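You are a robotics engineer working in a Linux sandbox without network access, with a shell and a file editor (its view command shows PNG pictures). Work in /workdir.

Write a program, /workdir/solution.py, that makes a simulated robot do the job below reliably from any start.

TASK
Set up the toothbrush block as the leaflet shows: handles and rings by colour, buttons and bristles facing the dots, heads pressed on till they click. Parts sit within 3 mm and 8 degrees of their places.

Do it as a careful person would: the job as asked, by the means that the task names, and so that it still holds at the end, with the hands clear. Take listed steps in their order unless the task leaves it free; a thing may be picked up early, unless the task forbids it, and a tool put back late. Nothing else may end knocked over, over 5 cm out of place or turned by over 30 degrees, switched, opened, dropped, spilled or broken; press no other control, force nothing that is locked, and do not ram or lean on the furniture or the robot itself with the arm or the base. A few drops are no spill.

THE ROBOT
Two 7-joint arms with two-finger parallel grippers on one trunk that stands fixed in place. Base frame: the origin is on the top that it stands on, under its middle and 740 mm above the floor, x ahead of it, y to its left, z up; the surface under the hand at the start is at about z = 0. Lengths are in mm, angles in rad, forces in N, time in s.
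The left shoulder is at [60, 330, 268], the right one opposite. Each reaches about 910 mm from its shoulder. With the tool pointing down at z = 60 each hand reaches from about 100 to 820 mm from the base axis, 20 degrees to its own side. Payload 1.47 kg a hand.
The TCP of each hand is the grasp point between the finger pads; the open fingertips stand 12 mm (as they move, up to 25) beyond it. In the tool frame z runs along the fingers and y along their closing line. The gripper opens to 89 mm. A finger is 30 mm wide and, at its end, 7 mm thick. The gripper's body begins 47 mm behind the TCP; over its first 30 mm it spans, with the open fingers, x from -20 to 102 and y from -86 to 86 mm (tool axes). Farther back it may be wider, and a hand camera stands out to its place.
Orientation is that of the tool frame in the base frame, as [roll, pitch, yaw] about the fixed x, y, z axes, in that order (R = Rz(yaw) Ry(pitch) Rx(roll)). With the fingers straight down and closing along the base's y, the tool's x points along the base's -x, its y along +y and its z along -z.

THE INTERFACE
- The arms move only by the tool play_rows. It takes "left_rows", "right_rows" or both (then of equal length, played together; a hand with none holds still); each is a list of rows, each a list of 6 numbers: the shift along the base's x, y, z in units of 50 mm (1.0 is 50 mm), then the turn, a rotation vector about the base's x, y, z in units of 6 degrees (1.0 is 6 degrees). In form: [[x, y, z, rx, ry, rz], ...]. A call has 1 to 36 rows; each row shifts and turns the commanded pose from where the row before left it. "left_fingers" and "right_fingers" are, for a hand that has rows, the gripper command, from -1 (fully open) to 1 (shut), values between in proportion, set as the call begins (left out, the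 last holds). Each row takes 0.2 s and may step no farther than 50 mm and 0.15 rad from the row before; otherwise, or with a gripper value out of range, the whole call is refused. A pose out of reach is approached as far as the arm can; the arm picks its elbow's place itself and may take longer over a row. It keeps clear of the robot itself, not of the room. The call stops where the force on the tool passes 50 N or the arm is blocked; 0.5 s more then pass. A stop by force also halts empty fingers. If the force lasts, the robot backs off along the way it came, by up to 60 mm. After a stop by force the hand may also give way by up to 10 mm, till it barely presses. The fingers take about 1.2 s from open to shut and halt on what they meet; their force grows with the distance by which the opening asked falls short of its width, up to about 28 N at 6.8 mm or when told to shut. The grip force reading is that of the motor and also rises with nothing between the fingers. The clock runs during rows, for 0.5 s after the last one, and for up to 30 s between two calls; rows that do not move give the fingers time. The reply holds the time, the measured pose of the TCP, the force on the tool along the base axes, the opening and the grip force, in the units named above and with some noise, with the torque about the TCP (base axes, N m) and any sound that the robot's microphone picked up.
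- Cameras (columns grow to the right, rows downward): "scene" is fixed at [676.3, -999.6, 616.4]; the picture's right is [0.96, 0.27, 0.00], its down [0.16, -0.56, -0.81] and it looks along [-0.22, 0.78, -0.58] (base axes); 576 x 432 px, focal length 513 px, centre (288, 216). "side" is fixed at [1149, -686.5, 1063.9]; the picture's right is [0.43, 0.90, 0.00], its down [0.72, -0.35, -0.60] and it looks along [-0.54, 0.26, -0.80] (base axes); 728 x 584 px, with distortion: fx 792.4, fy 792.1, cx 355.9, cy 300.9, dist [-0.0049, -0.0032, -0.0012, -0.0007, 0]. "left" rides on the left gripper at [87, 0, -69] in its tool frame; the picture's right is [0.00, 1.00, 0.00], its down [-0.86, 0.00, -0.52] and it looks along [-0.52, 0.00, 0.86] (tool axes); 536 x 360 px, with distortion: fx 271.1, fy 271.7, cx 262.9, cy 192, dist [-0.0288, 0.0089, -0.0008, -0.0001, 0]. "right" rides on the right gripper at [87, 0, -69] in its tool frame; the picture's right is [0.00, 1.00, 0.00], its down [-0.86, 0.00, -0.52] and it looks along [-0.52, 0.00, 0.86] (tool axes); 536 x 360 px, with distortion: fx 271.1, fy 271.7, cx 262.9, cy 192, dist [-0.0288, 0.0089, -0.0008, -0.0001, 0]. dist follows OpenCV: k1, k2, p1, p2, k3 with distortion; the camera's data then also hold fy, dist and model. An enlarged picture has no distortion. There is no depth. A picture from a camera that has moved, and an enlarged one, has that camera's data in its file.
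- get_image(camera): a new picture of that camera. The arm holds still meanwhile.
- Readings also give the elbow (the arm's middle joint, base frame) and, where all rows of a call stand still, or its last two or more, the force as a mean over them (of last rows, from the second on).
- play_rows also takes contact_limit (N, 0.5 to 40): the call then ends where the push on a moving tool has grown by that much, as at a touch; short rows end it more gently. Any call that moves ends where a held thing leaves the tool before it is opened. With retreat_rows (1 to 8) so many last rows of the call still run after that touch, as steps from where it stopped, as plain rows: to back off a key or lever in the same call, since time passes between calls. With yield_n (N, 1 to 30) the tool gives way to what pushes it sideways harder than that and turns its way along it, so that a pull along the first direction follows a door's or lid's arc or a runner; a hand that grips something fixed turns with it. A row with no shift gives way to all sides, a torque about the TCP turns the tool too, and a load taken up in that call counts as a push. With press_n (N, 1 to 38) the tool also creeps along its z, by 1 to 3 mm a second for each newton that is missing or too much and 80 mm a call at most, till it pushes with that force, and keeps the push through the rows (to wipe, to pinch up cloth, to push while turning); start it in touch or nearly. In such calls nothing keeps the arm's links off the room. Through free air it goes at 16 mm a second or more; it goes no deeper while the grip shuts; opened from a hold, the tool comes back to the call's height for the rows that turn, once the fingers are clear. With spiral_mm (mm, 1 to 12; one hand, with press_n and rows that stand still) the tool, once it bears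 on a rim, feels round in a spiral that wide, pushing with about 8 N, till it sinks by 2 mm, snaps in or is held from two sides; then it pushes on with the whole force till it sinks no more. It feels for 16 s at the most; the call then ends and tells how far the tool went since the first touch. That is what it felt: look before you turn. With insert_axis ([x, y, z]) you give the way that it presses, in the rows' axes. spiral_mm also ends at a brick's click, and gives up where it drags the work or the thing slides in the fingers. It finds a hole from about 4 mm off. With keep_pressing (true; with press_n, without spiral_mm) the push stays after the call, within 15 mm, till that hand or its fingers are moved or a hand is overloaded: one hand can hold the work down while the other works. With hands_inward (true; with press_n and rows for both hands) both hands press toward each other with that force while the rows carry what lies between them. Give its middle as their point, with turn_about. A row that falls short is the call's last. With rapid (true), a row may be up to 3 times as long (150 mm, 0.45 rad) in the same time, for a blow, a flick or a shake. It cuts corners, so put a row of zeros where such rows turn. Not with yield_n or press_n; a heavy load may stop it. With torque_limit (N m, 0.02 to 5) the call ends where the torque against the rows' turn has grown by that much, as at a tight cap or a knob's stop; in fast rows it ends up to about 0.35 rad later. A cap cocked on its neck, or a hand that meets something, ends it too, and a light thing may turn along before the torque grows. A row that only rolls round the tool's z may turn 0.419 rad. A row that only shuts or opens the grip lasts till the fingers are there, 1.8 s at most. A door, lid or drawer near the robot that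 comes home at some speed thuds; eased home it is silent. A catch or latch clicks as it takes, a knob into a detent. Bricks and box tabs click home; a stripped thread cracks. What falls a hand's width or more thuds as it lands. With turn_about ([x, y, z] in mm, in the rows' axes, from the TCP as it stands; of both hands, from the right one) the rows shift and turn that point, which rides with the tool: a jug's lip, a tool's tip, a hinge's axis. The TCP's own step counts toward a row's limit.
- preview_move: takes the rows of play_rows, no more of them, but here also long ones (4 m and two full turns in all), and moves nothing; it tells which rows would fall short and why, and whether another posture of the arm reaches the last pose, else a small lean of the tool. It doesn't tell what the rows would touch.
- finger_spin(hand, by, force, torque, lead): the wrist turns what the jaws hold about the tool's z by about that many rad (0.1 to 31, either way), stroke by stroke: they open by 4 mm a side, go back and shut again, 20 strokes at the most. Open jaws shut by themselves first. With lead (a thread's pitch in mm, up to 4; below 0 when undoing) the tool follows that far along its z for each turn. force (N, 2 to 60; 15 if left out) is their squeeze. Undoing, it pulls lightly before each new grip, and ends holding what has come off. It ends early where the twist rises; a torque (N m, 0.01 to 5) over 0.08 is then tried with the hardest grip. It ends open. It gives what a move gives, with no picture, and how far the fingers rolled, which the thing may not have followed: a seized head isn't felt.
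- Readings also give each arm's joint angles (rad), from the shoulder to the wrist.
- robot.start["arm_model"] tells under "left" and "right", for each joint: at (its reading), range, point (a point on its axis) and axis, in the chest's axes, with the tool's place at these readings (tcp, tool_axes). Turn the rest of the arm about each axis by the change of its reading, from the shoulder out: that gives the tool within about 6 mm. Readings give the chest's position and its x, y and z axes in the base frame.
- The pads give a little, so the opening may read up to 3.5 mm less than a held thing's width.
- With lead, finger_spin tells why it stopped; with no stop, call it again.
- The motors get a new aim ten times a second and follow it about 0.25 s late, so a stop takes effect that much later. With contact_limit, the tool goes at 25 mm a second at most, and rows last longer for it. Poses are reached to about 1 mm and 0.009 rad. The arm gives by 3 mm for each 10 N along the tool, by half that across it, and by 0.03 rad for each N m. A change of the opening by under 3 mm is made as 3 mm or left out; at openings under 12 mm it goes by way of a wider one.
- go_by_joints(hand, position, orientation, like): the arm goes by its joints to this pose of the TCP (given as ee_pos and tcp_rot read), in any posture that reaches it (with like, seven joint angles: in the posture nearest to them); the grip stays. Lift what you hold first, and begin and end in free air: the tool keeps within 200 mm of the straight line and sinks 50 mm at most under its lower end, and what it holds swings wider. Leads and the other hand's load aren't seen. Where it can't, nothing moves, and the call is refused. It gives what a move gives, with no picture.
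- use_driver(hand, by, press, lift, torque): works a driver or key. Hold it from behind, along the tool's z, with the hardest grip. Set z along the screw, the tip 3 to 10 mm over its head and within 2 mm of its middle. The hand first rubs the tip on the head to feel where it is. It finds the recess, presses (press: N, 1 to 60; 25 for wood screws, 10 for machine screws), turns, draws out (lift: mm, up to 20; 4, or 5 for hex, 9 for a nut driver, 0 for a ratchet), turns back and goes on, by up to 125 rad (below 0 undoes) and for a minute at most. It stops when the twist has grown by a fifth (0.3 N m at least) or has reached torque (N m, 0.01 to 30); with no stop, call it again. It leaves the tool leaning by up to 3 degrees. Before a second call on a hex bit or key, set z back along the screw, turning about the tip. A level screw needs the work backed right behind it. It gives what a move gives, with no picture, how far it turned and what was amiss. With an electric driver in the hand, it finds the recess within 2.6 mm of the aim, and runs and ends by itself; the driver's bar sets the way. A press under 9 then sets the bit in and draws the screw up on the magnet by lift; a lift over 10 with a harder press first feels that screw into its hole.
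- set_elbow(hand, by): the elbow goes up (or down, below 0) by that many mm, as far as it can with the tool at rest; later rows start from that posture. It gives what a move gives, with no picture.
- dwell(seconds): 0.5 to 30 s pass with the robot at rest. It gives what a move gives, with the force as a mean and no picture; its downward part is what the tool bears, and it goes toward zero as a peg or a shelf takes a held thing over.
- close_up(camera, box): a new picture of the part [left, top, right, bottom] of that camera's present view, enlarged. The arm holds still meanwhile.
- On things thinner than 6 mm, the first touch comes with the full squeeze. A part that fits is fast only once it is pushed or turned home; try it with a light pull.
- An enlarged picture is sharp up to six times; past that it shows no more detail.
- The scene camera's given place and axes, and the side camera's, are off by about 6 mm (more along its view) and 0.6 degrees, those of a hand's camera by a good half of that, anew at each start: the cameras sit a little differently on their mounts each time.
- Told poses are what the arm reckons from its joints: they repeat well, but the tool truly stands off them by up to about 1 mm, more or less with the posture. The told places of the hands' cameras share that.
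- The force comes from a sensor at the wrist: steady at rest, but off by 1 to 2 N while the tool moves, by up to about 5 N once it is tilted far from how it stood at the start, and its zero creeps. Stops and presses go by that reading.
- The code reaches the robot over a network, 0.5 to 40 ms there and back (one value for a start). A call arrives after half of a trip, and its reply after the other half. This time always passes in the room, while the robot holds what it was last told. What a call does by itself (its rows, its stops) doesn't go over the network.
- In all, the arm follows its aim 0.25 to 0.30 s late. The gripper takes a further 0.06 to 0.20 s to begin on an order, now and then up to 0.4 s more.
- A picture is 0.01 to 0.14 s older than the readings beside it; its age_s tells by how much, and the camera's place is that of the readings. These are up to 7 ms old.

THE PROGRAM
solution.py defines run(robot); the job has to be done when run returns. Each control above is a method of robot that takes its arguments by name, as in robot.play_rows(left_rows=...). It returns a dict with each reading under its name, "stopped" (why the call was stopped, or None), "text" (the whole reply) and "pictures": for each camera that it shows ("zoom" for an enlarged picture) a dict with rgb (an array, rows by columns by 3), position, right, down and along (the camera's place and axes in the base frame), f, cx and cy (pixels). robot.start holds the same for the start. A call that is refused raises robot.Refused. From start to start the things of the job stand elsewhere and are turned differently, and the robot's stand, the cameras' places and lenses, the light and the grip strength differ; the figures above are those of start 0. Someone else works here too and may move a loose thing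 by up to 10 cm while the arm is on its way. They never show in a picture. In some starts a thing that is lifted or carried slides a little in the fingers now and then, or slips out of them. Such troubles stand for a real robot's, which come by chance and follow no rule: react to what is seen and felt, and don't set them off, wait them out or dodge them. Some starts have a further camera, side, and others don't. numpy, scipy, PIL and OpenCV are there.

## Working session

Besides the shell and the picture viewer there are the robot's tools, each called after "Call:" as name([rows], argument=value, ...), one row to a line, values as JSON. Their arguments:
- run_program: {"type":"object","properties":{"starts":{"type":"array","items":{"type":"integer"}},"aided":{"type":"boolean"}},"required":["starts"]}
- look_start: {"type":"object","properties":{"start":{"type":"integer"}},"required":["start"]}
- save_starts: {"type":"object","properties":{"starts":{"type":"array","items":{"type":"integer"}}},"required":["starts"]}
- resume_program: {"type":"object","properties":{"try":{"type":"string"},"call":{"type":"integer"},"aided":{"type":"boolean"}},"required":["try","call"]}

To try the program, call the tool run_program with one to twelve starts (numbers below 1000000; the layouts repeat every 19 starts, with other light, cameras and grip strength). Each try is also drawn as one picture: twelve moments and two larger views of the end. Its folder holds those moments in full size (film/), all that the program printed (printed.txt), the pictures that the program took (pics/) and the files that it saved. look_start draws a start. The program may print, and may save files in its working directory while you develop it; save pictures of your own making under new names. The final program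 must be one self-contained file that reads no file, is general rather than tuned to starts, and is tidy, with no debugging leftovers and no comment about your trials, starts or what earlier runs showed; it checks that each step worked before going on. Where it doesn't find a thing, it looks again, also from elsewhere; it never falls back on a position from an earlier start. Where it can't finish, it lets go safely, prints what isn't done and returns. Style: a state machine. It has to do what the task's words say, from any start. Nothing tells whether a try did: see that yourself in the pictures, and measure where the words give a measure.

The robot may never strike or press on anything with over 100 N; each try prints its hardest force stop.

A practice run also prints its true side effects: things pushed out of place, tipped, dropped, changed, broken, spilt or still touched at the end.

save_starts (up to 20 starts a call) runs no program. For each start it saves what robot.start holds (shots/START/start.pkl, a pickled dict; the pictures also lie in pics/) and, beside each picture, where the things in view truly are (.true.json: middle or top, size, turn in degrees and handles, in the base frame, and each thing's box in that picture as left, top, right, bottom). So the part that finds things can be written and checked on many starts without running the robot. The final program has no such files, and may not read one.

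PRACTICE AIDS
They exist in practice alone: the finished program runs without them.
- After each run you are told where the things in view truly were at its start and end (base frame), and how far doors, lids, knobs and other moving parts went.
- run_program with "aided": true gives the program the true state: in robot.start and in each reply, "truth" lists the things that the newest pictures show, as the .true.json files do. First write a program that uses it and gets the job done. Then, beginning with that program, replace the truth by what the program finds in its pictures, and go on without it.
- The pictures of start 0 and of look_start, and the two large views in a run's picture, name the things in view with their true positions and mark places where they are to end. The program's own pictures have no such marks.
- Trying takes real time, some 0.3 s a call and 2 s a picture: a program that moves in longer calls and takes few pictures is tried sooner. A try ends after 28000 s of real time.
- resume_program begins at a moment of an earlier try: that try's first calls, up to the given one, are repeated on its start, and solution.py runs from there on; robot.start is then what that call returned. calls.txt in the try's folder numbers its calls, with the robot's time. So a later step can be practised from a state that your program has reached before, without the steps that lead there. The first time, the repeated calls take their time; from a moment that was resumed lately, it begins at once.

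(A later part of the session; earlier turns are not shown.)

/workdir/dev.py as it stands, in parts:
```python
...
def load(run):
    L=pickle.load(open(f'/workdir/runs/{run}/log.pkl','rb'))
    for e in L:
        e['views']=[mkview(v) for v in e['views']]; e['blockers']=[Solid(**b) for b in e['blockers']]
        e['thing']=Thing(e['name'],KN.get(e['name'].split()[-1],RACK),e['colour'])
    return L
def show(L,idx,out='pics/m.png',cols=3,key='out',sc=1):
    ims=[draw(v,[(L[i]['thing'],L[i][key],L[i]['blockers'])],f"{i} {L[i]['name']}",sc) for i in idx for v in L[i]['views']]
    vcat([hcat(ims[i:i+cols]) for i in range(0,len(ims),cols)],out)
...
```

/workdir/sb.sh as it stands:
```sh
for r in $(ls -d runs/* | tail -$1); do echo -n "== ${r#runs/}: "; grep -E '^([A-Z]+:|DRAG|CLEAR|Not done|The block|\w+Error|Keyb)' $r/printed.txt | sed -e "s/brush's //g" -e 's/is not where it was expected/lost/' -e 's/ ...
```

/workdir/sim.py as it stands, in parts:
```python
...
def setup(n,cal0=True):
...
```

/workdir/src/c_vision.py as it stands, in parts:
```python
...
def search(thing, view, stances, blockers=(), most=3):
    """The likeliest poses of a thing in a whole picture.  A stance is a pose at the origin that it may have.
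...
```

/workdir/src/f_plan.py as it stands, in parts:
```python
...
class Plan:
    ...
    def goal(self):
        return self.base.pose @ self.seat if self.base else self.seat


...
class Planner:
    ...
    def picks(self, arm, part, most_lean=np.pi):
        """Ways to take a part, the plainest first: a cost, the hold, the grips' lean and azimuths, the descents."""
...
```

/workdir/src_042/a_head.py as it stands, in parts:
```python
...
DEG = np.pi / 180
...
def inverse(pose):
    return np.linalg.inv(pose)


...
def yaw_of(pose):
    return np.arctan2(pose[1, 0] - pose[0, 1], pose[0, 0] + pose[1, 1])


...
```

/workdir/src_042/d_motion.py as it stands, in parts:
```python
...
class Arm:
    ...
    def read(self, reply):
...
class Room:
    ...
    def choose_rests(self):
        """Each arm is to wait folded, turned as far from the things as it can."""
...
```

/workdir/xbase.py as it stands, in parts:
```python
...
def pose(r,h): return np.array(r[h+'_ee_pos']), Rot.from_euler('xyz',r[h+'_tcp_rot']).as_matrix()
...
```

```bash
cd /workdir; sh sb.sh 12; grep -n "pink brush's head" runs/043_start130/printed.txt | head -3; awk '/PICK pink brush.s head/{f=1} f' runs/043_start130/printed.txt | head -120 | cut -c1-190
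```

```text
== 043_start130: PLACE: teal ring lost|PLACE: pink head lost|CLEAR pink head #379 941s|DRAG pink head #379 941s|CLEAR pink head #394 988s|DRAG pink head #394 988s|CLEAR pink head #409 1025s|DRAG pink head #409 1025s|CLEAR pink head #424 1061s|DRAG pink head #424 1061s|CLEAR pink head #439 1100s|DRAG pink head #439 1100s|CLEAR pink head #454 1136s|DRAG pink head #454 1136s|CLEAR pink head #469 1175s|DRAG pink head #469 1175s|CLEAR pink head #484 1211s|DRAG pink head #484 1211s|CLEAR pink head #499 1246s|DRAG pink head #499 1246s|CLEAR pink head #514 1285s|DRAG pink head #514 1285s|CLEAR pink head #529 1322s|DRAG pink head #529 1322s|CLEAR pink head #544 1360s|DRAG pink head #544 1360s|CLEAR pink head #559 1395s|DRAG pink head #559 1395s|Not done: pink head, teal cover, pink cover, tube, beaker|
== 043_start131: PICK: pink ring lost|The block is set up.|
== 043_start132: PICK: teal ring lost|The block is set up.|
== 043_start133: The block is set up.|
== 043_start134: PICK: teal ring lost|2 PRESS: pink head lost|The block is set up.|
== 043_start135: The block is set up.|
== 043_start136: PLACE: pink head lost|PICK: beaker lost|The block is set up.|
== 043_start137: The block is set up.|
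== 043_start138: PICK: pink ring lost|PICK: pink cover lost|The block is set up.|
== 043_start139: The block is set up.|
== 043_start140: CLEAR teal ring #137 516s|DRAG teal ring #137 516s|PICK: fingers closed to 0.0 mm on the teal ring|PLACE: teal ring lost|The block is set up.|
== 043_start141: PICK: teal cover lost|The block is set up.|
179:MAKE_PLAN pink brush's head #341 866s
181:PICK pink brush's head #341 867s
186:PLACE pink brush's head #353 886s
PICK pink brush's head #341 867s
  [102] #344 touch_up pink head 1 p0.80 s0.69 sh1.00 d -0.1 -0.2 0.0 @505.4 -421.1 44.3 y-74.6 t0.0
  [103] #346 touch_up pink head 1 p0.71 s0.69 sh1.00 d 0.9 0.0 0.0 @506.3 -421.1 44.3 y-74.6 t0.0
    #351 grasp  [507.1, -421.2, 37.5] F [-0.6, -1.3, 0.3] w 14.8  
    #353 move  [505.6, -420.4, 209.4] F [-0.1, -0.3, 0.0] w 7.2  {'heard': 'thud'}
PLACE pink brush's head #353 886s
    #354 <genexpr>  [505.8, -420.4, 209.2] F [0.0, -0.3, 0.0] w 0.0 stopped (right hand): the held thing left the tool 
PLACE: the pink brush's head is not where it was expected
RECOVER pink brush's head #354 887s
REVIEW pink brush's head #358 891s
  [104] #359 confirm block 1 p0.97 s0.94 sh0.83 d -0.8 -1.2 -0.0 @428.7 -244.3 15.0 y-47.1 t0.0
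  [105] #361 confirm beaker 1 p0.89 s0.84 sh1.00 d 0.8 0.3 -0.1 @646.5 -432.6 42.3 y1.9 t0.0
  [106] #364 confirm tube 1 p0.75 s0.74 sh1.00 d 0.2 1.8 0.0 @248.8 -39.8 65.0 y-173.5 t0.0
  [107] #366 confirm pink cover 1 p1.00 s0.89 sh1.00 d 0.6 1.3 -0.0 @521.2 -218.5 18.0 y-0.2 t0.0
  [108] #367 confirm teal cover 1 p1.00 s0.91 sh1.00 d -1.4 0.7 0.0 @269.2 -344.6 18.0 y0.4 t0.0
  [109] #370 confirm teal head 1 p0.64 s0.70 sh1.00 d 1.1 0.6 0.0 @362.3 -172.0 178.8 y-43.2 t0.0
  [110] #371 confirm pink ring 1 p0.75 s0.73 sh0.88 d 0.4 -0.2 -0.0 @404.7 -216.7 142.0 y2.7 t0.0
SURVEY pink brush's head #371 909s
  [111] #375 spot_parts pink head 1 p0.89 s0.69 sh0.95 d 0.5 1.5 2.0 @474.8 -386.6 6.5 y-106.9 t93.3
MEASURE pink brush's head #375 924s
  [112] #377 measure pink head 1 p0.86 s0.63 sh0.94 d -0.2 -1.0 -0.5 @474.8 -386.9 7.0 y-167.3 t92.5
  [113] #379 measure pink head 2 p0.81 s0.80 sh1.00 d -2.8 -6.3 10.0 @472.9 -391.9 13.4 y-122.7 t97.8
MAKE_PLAN pink brush's head #379 938s
CLEAR pink brush's head #379 941s
DRAG pink brush's head #379 941s
    #381 drag  [464.6, -390.8, 233.1] F [0.1, -0.4, 0.2] w 0.0  
    #387 let_go  [444.8, -386.4, 55.5] F [0.2, -0.2, 0.1] w 0.0  
MEASURE pink brush's head #390 962s
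  [114] #392 measure pink head 1 p0.84 s0.86 sh1.00 d 14.6 -3.0 0.1 @472.8 -392.1 13.4 y-124.3 t97.9
  [115] #394 measure pink head 2 p0.74 s0.86 sh1.00 d -0.2 -0.0 -0.0 @472.6 -392.1 13.3 y-129.6 t98.1
MAKE_PLAN pink brush's head #394 981s
CLEAR pink brush's head #394 988s
DRAG pink brush's head #394 988s
    #396 drag  [465.0, -391.4, 233.1] F [0.3, -0.4, 0.3] w 0.0  
    #402 let_go  [443.7, -387.3, 55.9] F [0.1, -0.4, 0.2] w 0.0  
MEASURE pink brush's head #405 1008s
  [116] #407 measure pink head 1 p0.84 s0.83 sh1.00 d 14.8 -2.9 -0.1 @472.6 -392.2 13.4 y-129.0 t98.0
  [117] #409 measure pink head 2 p0.75 s0.85 sh1.00 d -0.0 -0.0 0.1 @472.6 -392.2 13.3 y-129.5 t98.1
MAKE_PLAN pink brush's head #409 1020s
CLEAR pink brush's head #409 1025s
DRAG pink brush's head #409 1025s
    #411 drag  [464.7, -391.0, 232.9] F [0.2, -0.3, 0.5] w 0.0  
    #417 let_go  [444.8, -386.7, 55.2] F [0.4, -0.5, 0.4] w 0.0  
MEASURE pink brush's head #420 1046s
  [118] #422 measure pink head 1 p0.84 s0.83 sh1.00 d 14.9 -2.9 -0.1 @472.8 -392.1 13.3 y-129.2 t98.0
  [119] #424 measure pink head 2 p0.75 s0.84 sh1.00 d -0.3 -0.1 -0.2 @472.5 -392.2 13.1 y-129.9 t98.1
MAKE_PLAN pink brush's head #424 1057s
CLEAR pink brush's head #424 1061s
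DRAG pink brush's head #424 1061s
    #426 drag  [464.5, -391.5, 233.3] F [0.0, -0.4, 0.4] w 0.0  
    #432 let_go  [445.0, -387.1, 55.2] F [0.3, -0.2, 0.4] w 0.0  
MEASURE pink brush's head #435 1082s
  [120] #437 measure pink head 1 p0.83 s0.85 sh1.00 d 14.9 -3.0 -0.1 @472.7 -392.3 13.1 y-129.5 t97.9
  [121] #439 measure pink head 2 p0.75 s0.86 sh1.00 d -0.1 0.1 -0.1 @472.6 -392.2 12.9 y-129.7 t98.0
MAKE_PLAN pink brush's head #439 1095s
CLEAR pink brush's head #439 1100s
DRAG pink brush's head #439 1100s
    #441 drag  [463.9, -391.6, 233.4] F [0.1, -0.2, 0.4] w 0.0  
    #447 let_go  [445.6, -386.0, 54.2] F [0.0, -0.3, 0.4] w 0.0  
MEASURE pink brush's head #450 1122s
  [122] #452 measure pink head 1 p0.83 s0.85 sh1.00 d 14.4 -2.7 -0.1 @472.2 -392.0 12.9 y-129.4 t97.8
  [123] #454 measure pink head 2 p0.75 s0.86 sh1.00 d 0.2 -0.2 0.7 @472.5 -392.1 13.5 y-129.5 t98.0
MAKE_PLAN pink brush's head #454 1132s
CLEAR pink brush's head #454 1136s
DRAG pink brush's head #454 1136s
    #456 drag  [464.5, -390.9, 233.2] F [0.1, -0.3, 0.5] w 0.0  
    #462 let_go  [444.4, -387.4, 55.4] F [0.1, -0.3, 0.3] w 0.0  
MEASURE pink brush's head #465 1157s
  [124] #467 measure pink head 1 p0.84 s0.82 sh1.00 d 14.8 -2.7 -0.1 @472.5 -392.0 13.5 y-122.8 t97.9
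  [125] #469 measure pink head 2 p0.74 s0.84 sh1.00 d -0.4 0.0 -0.4 @472.2 -391.9 13.0 y-129.9 t98.0
MAKE_PLAN pink brush's head #469 1171s
CLEAR pink brush's head #469 1175s
DRAG pink brush's head #469 1175s
    #471 drag  [463.6, -390.7, 233.1] F [0.0, -0.4, 0.2] w 0.0  
    #477 let_go  [445.2, -386.3, 54.7] F [0.1, -0.3, 0.4] w 0.0  
MEASURE pink brush's head #480 1194s
  [126] #482 measure pink head 1 p0.83 s0.84 sh1.00 d 14.9 -2.7 -0.1 @472.4 -391.7 13.0 y-129.3 t97.8
  [127] #484 measure pink head 2 p0.74 s0.85 sh1.00 d 0.0 -0.1 0.4 @472.4 -391.8 13.3 y-129.8 t98.0
MAKE_PLAN pink brush's head #484 1208s
CLEAR pink brush's head #484 1211s
DRAG pink brush's head #484 1211s
    #486 drag  [464.8, -391.2, 233.0] F [0.1, -0.3, 0.5] w 0.0  
    #492 let_go  [443.8, -386.1, 55.6] F [0.2, -0.5, 0.4] w 0.0  
MEASURE pink brush's head #495 1233s
  [128] #497 measure pink head 1 p0.83 s0.83 sh1.00 d 14.6 -2.9 -0.1 @472.3 -391.8 13.3 y-129.1 t97.9
  [129] #499 measure pink head 2 p0.75 s0.84 sh1.00 d 0.1 -0.1 0.4 @472.5 -391.8 13.5 y-129.4 t98.1
MAKE_PLAN pink brush's head #499 1244s
CLEAR pink brush's head #499 1246s
DRAG pink brush's head #499 1246s
    #501 drag  [464.4, -391.0, 233.5] F [0.1, -0.6, 0.6] w 0.0  
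    #507 let_go  [444.1, -386.7, 55.5] F [0.0, -0.3, 0.4] w 0.0  
MEASURE pink brush's head #510 1271s
  [130] #512 measure pink head 1 p0.83 s0.82 sh1.00 d 14.9 -2.9 -0.0 @472.7 -391.8 13.6 y-129.9 t98.0
  [131] #514 measure pink head 2 p0.75 s0.85 sh1.00 d -0.3 -0.1 -0.1 @472.4 -391.9 13.4 y-128.4 t98.1
MAKE_PLAN pink brush's head #514 1282s
CLEAR pink brush's head #514 1285s
DRAG pink brush's head #514 1285s
    #516 drag  [464.1, -391.0, 233.0] F [0.0, -0.4, 0.4] w 0.0  
    #522 let_go  [444.6, -386.6, 55.4] F [-0.2, -0.4, 0.3] w 0.0  
MEASURE pink brush's head #525 1308s
  [132] #527 measure pink head 1 p0.83 s0.84 sh1.00 d 14.8 -2.9 -0.1 @472.5 -391.8 13.4 y-129.2 t97.9
  [133] #529 measure pink head 2 p0.74 s0.85 sh1.00 d -0.2 -0.0 0.0 @472.3 -391.8 13.4 y-129.1 t98.0
MAKE_PLAN pink brush's head #529 1320s
CLEAR pink brush's head #529 1322s
DRAG pink brush's head #529 1322s
    #531 drag  [464.7, -390.8, 233.2] F [0.0, -0.3, 0.2] w 0.0  
    #537 let_go  [443.6, -387.1, 55.0] F [-0.1, -0.5, 0.4] w 0.0  
MEASURE pink brush's head #540 1346s
  [134] #542 measure pink head 1 p0.83 s0.84 sh1.00 d 15.0 -3.1 -0.1 @472.6 -392.0 13.4 y-129.1 t97.9
  [135] #544 measure pink head 2 p0.74 s0.85 sh1.00 d -0.2 -0.1 -0.1 @472.4 -392.0 13.2 y-129.6 t98.0
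MAKE_PLAN pink brush's head #544 1357s
CLEAR pink brush's head #544 1360s
DRAG pink brush's head #544 1360s
    #546 drag  [464.4, -391.4, 232.7] F [-0.1, -0.6, 0.2] w 0.0  
    #552 let_go  [444.1, -385.8, 55.2] F [0.0, -0.6, 0.3] w 0.0  
MEASURE pink brush's head #555 1383s
  [136] #557 measure pink head 1 p0.83 s0.82 sh1.00 d 14.7 -2.5 -0.1 @472.3 -391.6 13.3 y-132.5 t97.9
  [137] #559 measure pink head 2 p0.75 s0.85 sh1.00 d 0.2 -0.2 0.5 @472.5 -391.8 13.7 y-129.6 t98.1
MAKE_PLAN pink brush's head #559 1393s
CLEAR pink brush's head #559 1395s
```

View /workdir/runs/043_start130/film.png

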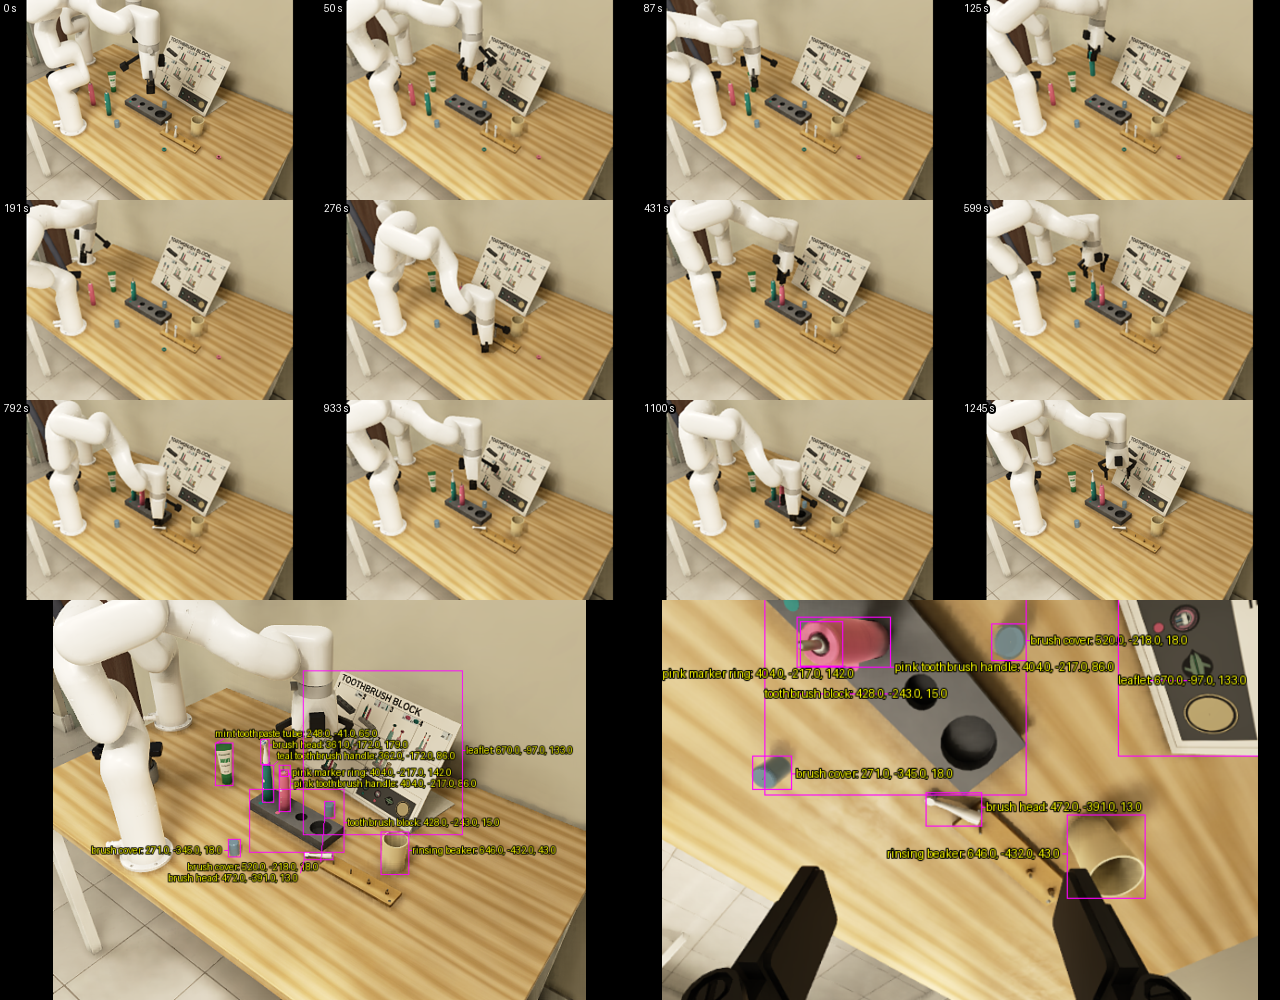

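```bash
cd /workdir && cat > t65.py <<'E'
exec(open('sim.py').read().split("if __name__")[0])
L=load('043_start130'); show(L,[115,117],cols=2)
job=setup(130%19); P=job.parts
for p in P[:5]: p.pose=p.goal(); p.done=True
h=P[5]; h.pose=L[117]['out']; print(h.pose.round(2),'rack frame',(inverse(job.rack.pose)@h.pose).round(2),(inverse(job.block.pose)@h.pose).round(2))
print([ (e['out'][:3,3].round(1),yaw_of(e['out'])/DEG) for e in L if e['name']=='rack'], job.rack.pose[:3,3])
job.room.choose_rests(); arm=job.arms[1]
print([(round(l/DEG),H.height,H.offset,round(cs.min(),1)) for c,H,l,a,cs,po in job.planner.picks(arm,h)])
E
python3 t65.py
```

```text
[[-2.7000e-01 -2.4000e-01 -9.3000e-01  5.0447e+02]
 [-9.0000e-01 -2.8000e-01  3.3000e-01 -4.0372e+02]
 [-3.4000e-01  9.3000e-01 -1.4000e-01  1.9090e+01]
 [ 0.0000e+00  0.0000e+00  0.0000e+00  1.0000e+00]] rack frame [[  0.45   0.03  -0.89 -13.11]
 [ -0.83  -0.37  -0.43  10.97]
 [ -0.34   0.93  -0.14  19.09]
 [  0.     0.     0.     1.  ]] [[ 4.8000e-01  4.0000e-02 -8.8000e-01  1.6969e+02]
 [-8.1000e-01 -3.7000e-01 -4.6000e-01 -5.3680e+01]
 [-3.4000e-01  9.3000e-01 -1.4000e-01  1.9090e+01]
 [ 0.0000e+00  0.0000e+00  0.0000e+00  1.0000e+00]]
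[(array([ 540. , -455.3,   -0. ]), np.float64(135.71408043527518)), (array([ 506.1, -420.9,   -0. ]), np.float64(-45.1912746682174))] [ 505.96592583 -420.74118095    0.        ]
[]
```

View /workdir/pics/m.png

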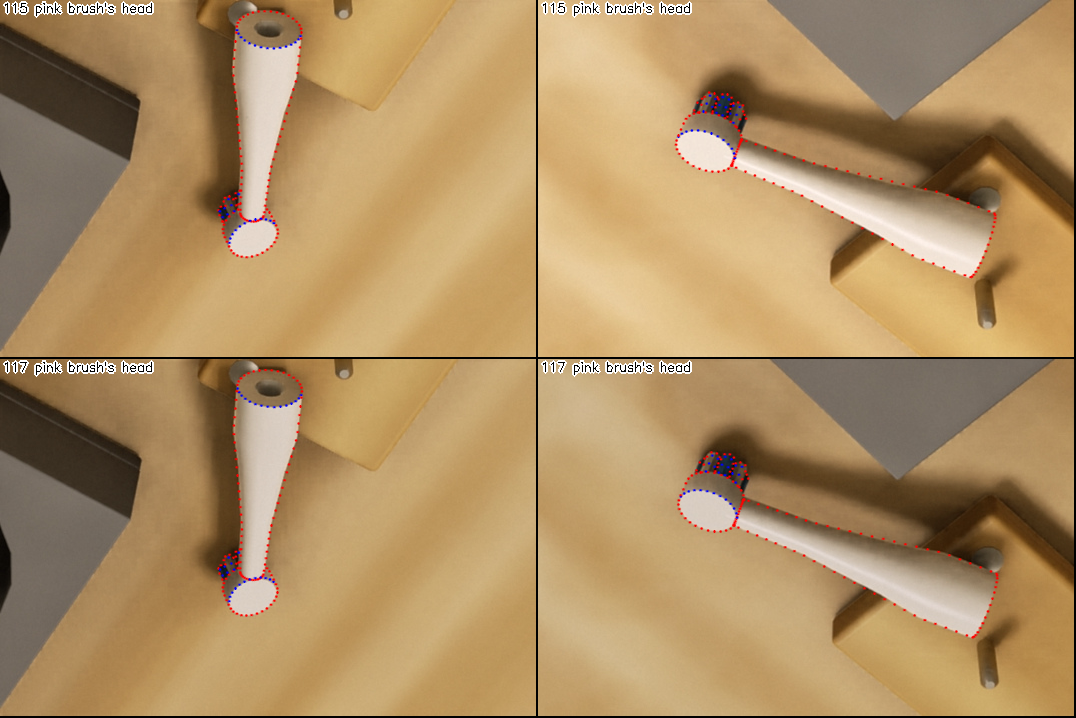

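```bash
cd /workdir && grep -n -B7 -A62 "^CLEAR teal ring" runs/043_start140/printed.txt | grep -v confirm | cut -c1-175; grep -n -B9 -A1 "^PRESS: " runs/043_start134/printed.txt | cut -c1-175
```

```text
65-  [41] #130 measure pink handle 2 p0.86 s0.87 sh0.87 d -0.0 -1.2 -0.4 @341.2 343.2 85.6 y163.4 t0.3
66-  seat [-0.3 -0.9  0. ] y-0.3 State.MEASURE
67-MEASURE pink handle #130 492s
68-  [42] #133 measure teal ring 1 p0.65 s0.42 sh0.94 d -1.4 15.7 3.1 @105.7 54.7 3.0 y2.1 t92.1
69-  [43] #135 measure teal ring 2 p0.64 s0.56 sh0.61 d 1.0 -3.0 -3.4 @104.4 55.6 2.2 y-1.5 t31.8
70-  [44] #137 measure teal ring 3 p0.77 s0.55 sh0.79 d 2.5 -1.0 4.1 @106.6 55.5 5.4 y2.1 t56.4
71-MAKE_PLAN teal ring #137 513s
72:CLEAR teal ring #137 516s
73-DRAG teal ring #137 516s
74-    #139 drag  [114.4, 54.1, 219.1] F [0.1, 0.0, -0.3] w 0.0  
75-    #141 drag {'contact_limit': 3} [114.7, 53.8, 40.1] F [-0.3, -0.3, 0.4] w 0.0 stopped in row 16 (left hand): TOUCH 
76-    #145 let_go  [125.9, 37.1, 48.5] F [0.4, 0.1, -0.6] w 0.0  
77-MEASURE teal ring #148 538s
78-  [45] #150 measure teal ring 1 p0.78 s0.64 sh1.00 d -5.8 14.4 -0.8 @111.0 53.7 5.4 y1.8 t34.9
79-  [46] #152 measure teal ring 2 p0.78 s0.93 sh1.00 d 2.9 0.1 4.1 @114.4 54.1 9.5 y8.7 t36.2
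80-MAKE_PLAN teal ring #152 548s
81-  plan left 5.2 (4.3, 20, 1.7, 6, None, 5) lean 1 [ 1.2 -0.1  0.   2.2  0.2  1.6  0.3] [ 0.  -0.5  0.   2.5  0.   1.1 -0. ] 
82-PICK teal ring #152 582s
83-  [47] #155 touch_up teal ring 1 p0.63 s0.92 sh0.52 d -0.5 -1.3 0.0 @113.9 52.8 9.5 y8.7 t36.2
84-  [48] #157 touch_up teal ring 1 p0.84 s0.87 sh1.00 d 2.3 -1.2 0.0 @116.1 51.6 9.5 y8.7 t36.2
85-    #166 grasp  [122.8, 44.5, 32.6] F [0.1, -0.8, 0.6] w 0.0  
86-PICK: the fingers closed to 0.0 mm on the teal ring
87-RECOVER teal ring #166 605s
88-REVIEW teal ring #170 610s
101-SURVEY teal ring #196 642s
102-MEASURE teal ring #196 642s
103-  [61] #199 measure teal ring 1 p0.87 s0.86 sh0.93 d 1.1 1.5 -0.6 @116.0 54.4 9.4 y-0.0 t0.2
104-  [62] #202 measure teal ring 2 p0.85 s0.90 sh1.00 d 2.8 -2.8 -5.7 @118.9 51.6 3.7 y-0.4 t0.5
105-MAKE_PLAN teal ring #202 657s
106-  plan left 5.5 (4.3, 20, 1.7, -12, None, 5) lean 0 [ 1.3 -0.6  0.   2.6  0.   1.1  0.8] [-0.  -0.4  0.   2.5  0.   1.1  1.6] 
107-PICK teal ring #202 670s
108-  [63] #205 touch_up teal ring 1 p0.69 s0.57 sh1.00 d -0.8 0.4 0.0 @118.0 52.0 3.0 y-0.4 t0.0
109-  [64] #207 touch_up teal ring 1 p0.95 s0.81 sh1.00 d 1.3 0.1 0.0 @119.3 52.1 3.0 y-0.4 t0.0
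110-    #214 grasp  [129.1, 46.0, 26.7] F [0.5, -0.2, -0.2] w 18.7  
111-PLACE teal ring #216 692s
112-    #218 <genexpr>  [376.6, 242.5, 220.8] F [1.4, 2.1, -0.8] w 0.0 stopped (left hand): the held thing left the tool {'heard': 'thud'}
113-PLACE: the teal ring is not where it was expected
114-RECOVER teal ring #218 695s
115-REVIEW teal ring #220 697s
127-SURVEY teal ring #245 728s
128-  [76] #248 spot_parts teal ring 1 p0.61 s0.74 sh1.00 d 2.9 -0.5 -3.0 @413.8 198.4 10.0 y0.1 t6.4
129-  [77] #249 spot_parts teal ring 1 p0.61 s0.82 sh1.00 d -0.7 0.9 0.0 @412.5 198.4 3.0 y0.0 t4.0
130-  [78] #250 spot_parts teal ring 1 p0.38 s0.47 sh1.00 d 7.6 7.8 -0.0 @318.6 4.5 10.0 y0.7 t89.6
131-MEASURE teal ring #250 740s
132-  [79] #252 measure teal ring 1 p0.86 s0.94 sh1.00 d 0.6 0.2 0.0 @413.0 198.6 3.0 y0.1 t2.0
133-  [80] #254 measure teal ring 2 p0.87 s0.96 sh1.00 d 0.5 0.3 0.8 @413.5 198.9 3.9 y0.2 t0.5
134-MAKE_PLAN teal ring #254 753s
177-  [105] #402 see_load pink ring 2 p0.71 s0.68 sh1.00 d -0.2 -0.1 0.0 @284.2 109.8 142.0 y0.3 t0.0
178-    #403 insert {'contact_limit': 4} [290.1, 118.4, 198.6] F [0.5, 0.2, 0.7] w 14.4 stopped in row 14 (right hand): TOUCH 
179-    #404 stick_on {'contact_limit': 18} [289.8, 118.2, 192.8] F [0.1, 0.1, 5.0] w 14.4  
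180-MEASURE pink brush's head #408 968s
181-  [106] #416 measure pink head 1 p0.58 s0.89 sh1.00 d -0.5 0.2 -0.0 @284.5 110.7 186.1 y-128.9 t1.3
182-  [107] #419 measure pink head 2 p0.48 s0.90 sh1.00 d -0.1 0.1 0.0 @284.4 110.9 186.1 y-128.9 t1.3
183-  seat [-1.   0.5  7.2] y0.0/-0.3 State.PRESS
184-PRESS pink brush's head #419 988s
185-  [108] #422 touch_up pink head 1 p0.16 s0.54 sh1.00 d 0.6 -0.5 0.0 @285.0 110.4 186.1 y-128.9 t0.0
186:PRESS: the pink brush's head is not where it was expected
187-RECOVER pink brush's head #422 994s
--
195-SURVEY pink brush's head #454 1031s
196-MEASURE pink brush's head #454 1032s
197-  [115] #456 measure pink head 1 p0.25 s0.58 sh0.94 d -1.8 -2.2 0.1 @282.8 109.2 178.9 y-126.2 t2.7
198-  [116] #459 measure pink head 2 p0.34 s0.73 sh1.00 d 2.0 2.9 4.0 @284.9 111.9 182.9 y-128.4 t2.5
199-  [117] #461 measure pink handle 1 p1.00 s0.97 sh0.60 d -0.2 1.1 0.0 @284.2 110.8 86.0 y-129.3 t0.2
200-  [118] #463 measure pink handle 2 p0.98 s0.95 sh0.60 d 0.5 -0.4 -0.8 @284.7 110.4 85.2 y-129.3 t0.2
201-  seat [-1.3  0.2  4.1] y0.5/-0.5 State.PRESS
202-PRESS pink brush's head #463 1055s
203-  [119] #466 touch_up pink head 1 p0.41 s0.42 sh1.00 d 1.4 0.4 0.0 @286.4 112.3 182.9 y-128.4 t0.0
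204:PRESS: the pink brush's head is not where it was expected
205-RECOVER pink brush's head #466 1059s
```

```bash
cd /workdir && for r in runs/0[234]*; do grep -H -B1 -E "^(PICK|PRESS|TURN): the .* is not where" $r/printed.txt 2>/dev/null | grep touch_up | sed -e 's/runs\///' -e 's/\/printed.txt-//' | cut -c1-110; done; echo; cat runs/0[34]*/printed.txt | grep touch_up | python3 -c "
import sys,re
R=[]
for l in sys.stdin:
    m=re.search(r'touch_up (.*) 1 p(\S+) s(\S+) sh(\S+)',l)
    R.append((round(float(m[2])+float(m[3]),2),m[1],m[2],m[3],m[4]))
R=[r for r in R if float(r[4])>.4 and r[0]>=.85]; print(len(R)); print(sorted(R)[:30])"; sed -n '/^class Fit/,/^def freedom/p' src/c_vision.py; python3 - <<'E'
from dev import *
L=load('043_start134'); show(L,[108,119,116],cols=2)
E
```

```text
024_start13  [60] #187 touch_up pink ring 1 p0.13 s0.01 sh1.00 d 0.9 0.6 0.0 err -16.1 -89.5 0.0 y-0.0 t0.0/0
024_start16  [77] #232 touch_up pink ring 1 p0.17 s0.01 sh1.00 d 1.4 3.9 0.0 err -8.5 54.8 0.0 y0.0 t0.0/0
025_start20  [192] #732 touch_up teal cover 1 p0.11 s0.00 sh1.00 d 0.3 0.1 0.0 err 7.1 -74.8 0.0 y-0.0 t0.0/0
025_start22  [107] #426 touch_up pink cover 1 p0.14 s0.00 sh1.00 d 2.4 -1.9 0.0 err 22.6 70.4 0.0 y0.0 t0.0/0
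027_start25  [56] #171 touch_up teal ring 1 p0.16 s0.06 sh1.00 d 5.9 3.4 0.0 err 45.9 39.0 0.0 y-0.0 t0.0/0
027_start32  [122] #429 touch_up beaker 1 p0.26 s0.06 sh1.00 d 2.5 -6.1 0.0 err 60.9 53.6 -0.5 y0.0 t0.0/0
027_start36  [184] #547 touch_up tube 1 p0.81 s0.39 sh0.99 d 3.4 4.5 0.0 err 0.8 0.9 0.0 y-0.1 t0.0/0
029_start37  [165] #554 touch_up beaker 1 p0.19 s0.02 sh1.00 d 3.8 -1.5 0.0 err -68.2 1.6 -0.5 y-0.0 t0.0/0
029_start40  [51] #159 touch_up pink ring 1 p0.17 s0.08 sh1.00 d 3.1 -3.6 0.0 err -45.5 -52.2 0.0 y-0.0 t0.0/0
030_start41  [52] #183 touch_up pink ring 1 p0.31 s0.17 sh1.00 d -0.2 3.8 0.0 err -19.6 -45.7 0.0 y0.0 t0.0/0
030_start47  [42] #122 touch_up teal ring 1 p0.14 s0.00 sh1.00 d -0.3 3.6 0.0 err -56.7 -22.3 0.0 y-0.0 t0.0/0
033_start51  [154] #383 touch_up teal handle 1 p0.74 s0.74 sh0.56 d 3.5 5.0 0.0 err -0.6 0.5 0.3 y65.6 t72.6/7
033_start51  [287] #775 touch_up teal handle 1 p0.65 s0.28 sh0.48 d 3.1 -6.6 0.0 err -28.3 -28.3 -12.7 y-176.7
033_start51  [301] #831 touch_up teal handle 1 p0.67 s0.26 sh0.55 d 2.1 -6.5 0.0 err -19.6 -19.2 -11.2 y141.1 
036_start118  [518] #833 touch_up pink cover 1 p0.26 s0.08 sh1.00 d -3.2 1.1 0.0 @180.9 -5.6 18.0 y-1.8 t0.0
043_start131  [66] #203 touch_up pink ring 1 p0.22 s0.07 sh1.00 d 1.6 -3.6 0.0 @671.8 -513.7 3.0 y1.0 t0.0
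043_start132  [43] #141 touch_up teal ring 1 p0.19 s0.07 sh1.00 d 3.9 -4.0 0.0 @559.0 -322.4 3.0 y0.7 t0.0
043_start134  [51] #155 touch_up teal ring 1 p0.22 s0.03 sh1.00 d -2.4 -2.8 0.0 @80.3 -181.8 3.0 y0.9 t0.0
043_start134  [108] #422 touch_up pink head 1 p0.16 s0.54 sh1.00 d 0.6 -0.5 0.0 @285.0 110.4 186.1 y-128.9 t0.
043_start134  [119] #466 touch_up pink head 1 p0.41 s0.42 sh1.00 d 1.4 0.4 0.0 @286.4 112.3 182.9 y-128.4 t0.0
043_start138  [57] #175 touch_up pink ring 1 p0.18 s0.05 sh0.83 d -6.1 -5.0 0.0 @405.5 -689.1 3.0 y0.2 t0.0
043_start141  [94] #365 touch_up teal cover 1 p0.16 s0.00 sh0.84 d -8.7 -6.4 0.0 @408.8 -564.3 18.0 y-2.1 t0.0

1081
[(0.86, 'beaker', '0.62', '0.24', '0.64'), (0.87, 'beaker', '0.59', '0.28', '1.00'), (0.88, 'pink head', '0.29', '0.59', '1.00'), (0.9, 'pink head', '0.12', '0.78', '1.00'), (0.91, 'pink head', '0.29', '0.62', '1.00'), (0.91, 'pink head', '0.32', '0.59', '1.00'), (0.92, 'pink head', '0.36', '0.56', '1.00'), (0.93, 'teal handle', '0.65', '0.28', '0.48'), (0.93, 'teal handle', '0.67', '0.26', '0.55'), (0.93, 'tube', '0.52', '0.41', '1.00'), (0.97, 'pink head', '0.14', '0.83', '1.00'), (0.97, 'pink head', '0.34', '0.63', '1.00'), (0.97, 'pink head', '0.38', '0.59', '1.00'), (1.0, 'tube', '0.58', '0.42', '1.00'), (1.01, 'pink head', '0.17', '0.84', '1.00'), (1.01, 'tube', '0.56', '0.45', '0.94'), (1.02, 'beaker', '0.71', '0.31', '0.95'), (1.02, 'pink head', '0.33', '0.69', '1.00'), (1.02, 'teal head', '0.44', '0.58', '1.00'), (1.03, 'pink handle', '0.73', '0.30', '0.91'), (1.03, 'pink head', '0.15', '0.88', '1.00'), (1.03, 'pink head', '0.43', '0.60', '1.00'), (1.03, 'teal head', '0.41', '0.62', '1.00'), (1.03, 'teal head', '0.49', '0.54', '1.00'), (1.03, 'tube', '0.59', '0.44', '1.00'), (1.03, 'tube', '0.60', '0.43', '1.00'),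 (1.05, 'pink head', '0.50', '0.55', '1.00'), (1.06, 'pink head', '0.45', '0.61', '1.00'), (1.08, 'pink head', '0.21', '0.87', '1.00'), (1.08, 'tube', '0.57', '0.51', '1.00')]
class Fit:
    pose: np.ndarray
    sharp: float    # the share of the outline that lies on edges of the picture
    painted: float  # how well the colours agree
    share: float    # the share of the outline that is in sight
    evidence: float  # the count of edges that speak for the pose, less those against it
    weakest: float  # the least sharpness in any one view

    @property
    def worth(self):
        return self.sharp + self.painted


def best_founded(fits):
    return max(fits, key=lambda seen: seen.evidence, default=None)


def freedom(shifts, turns=()):
```

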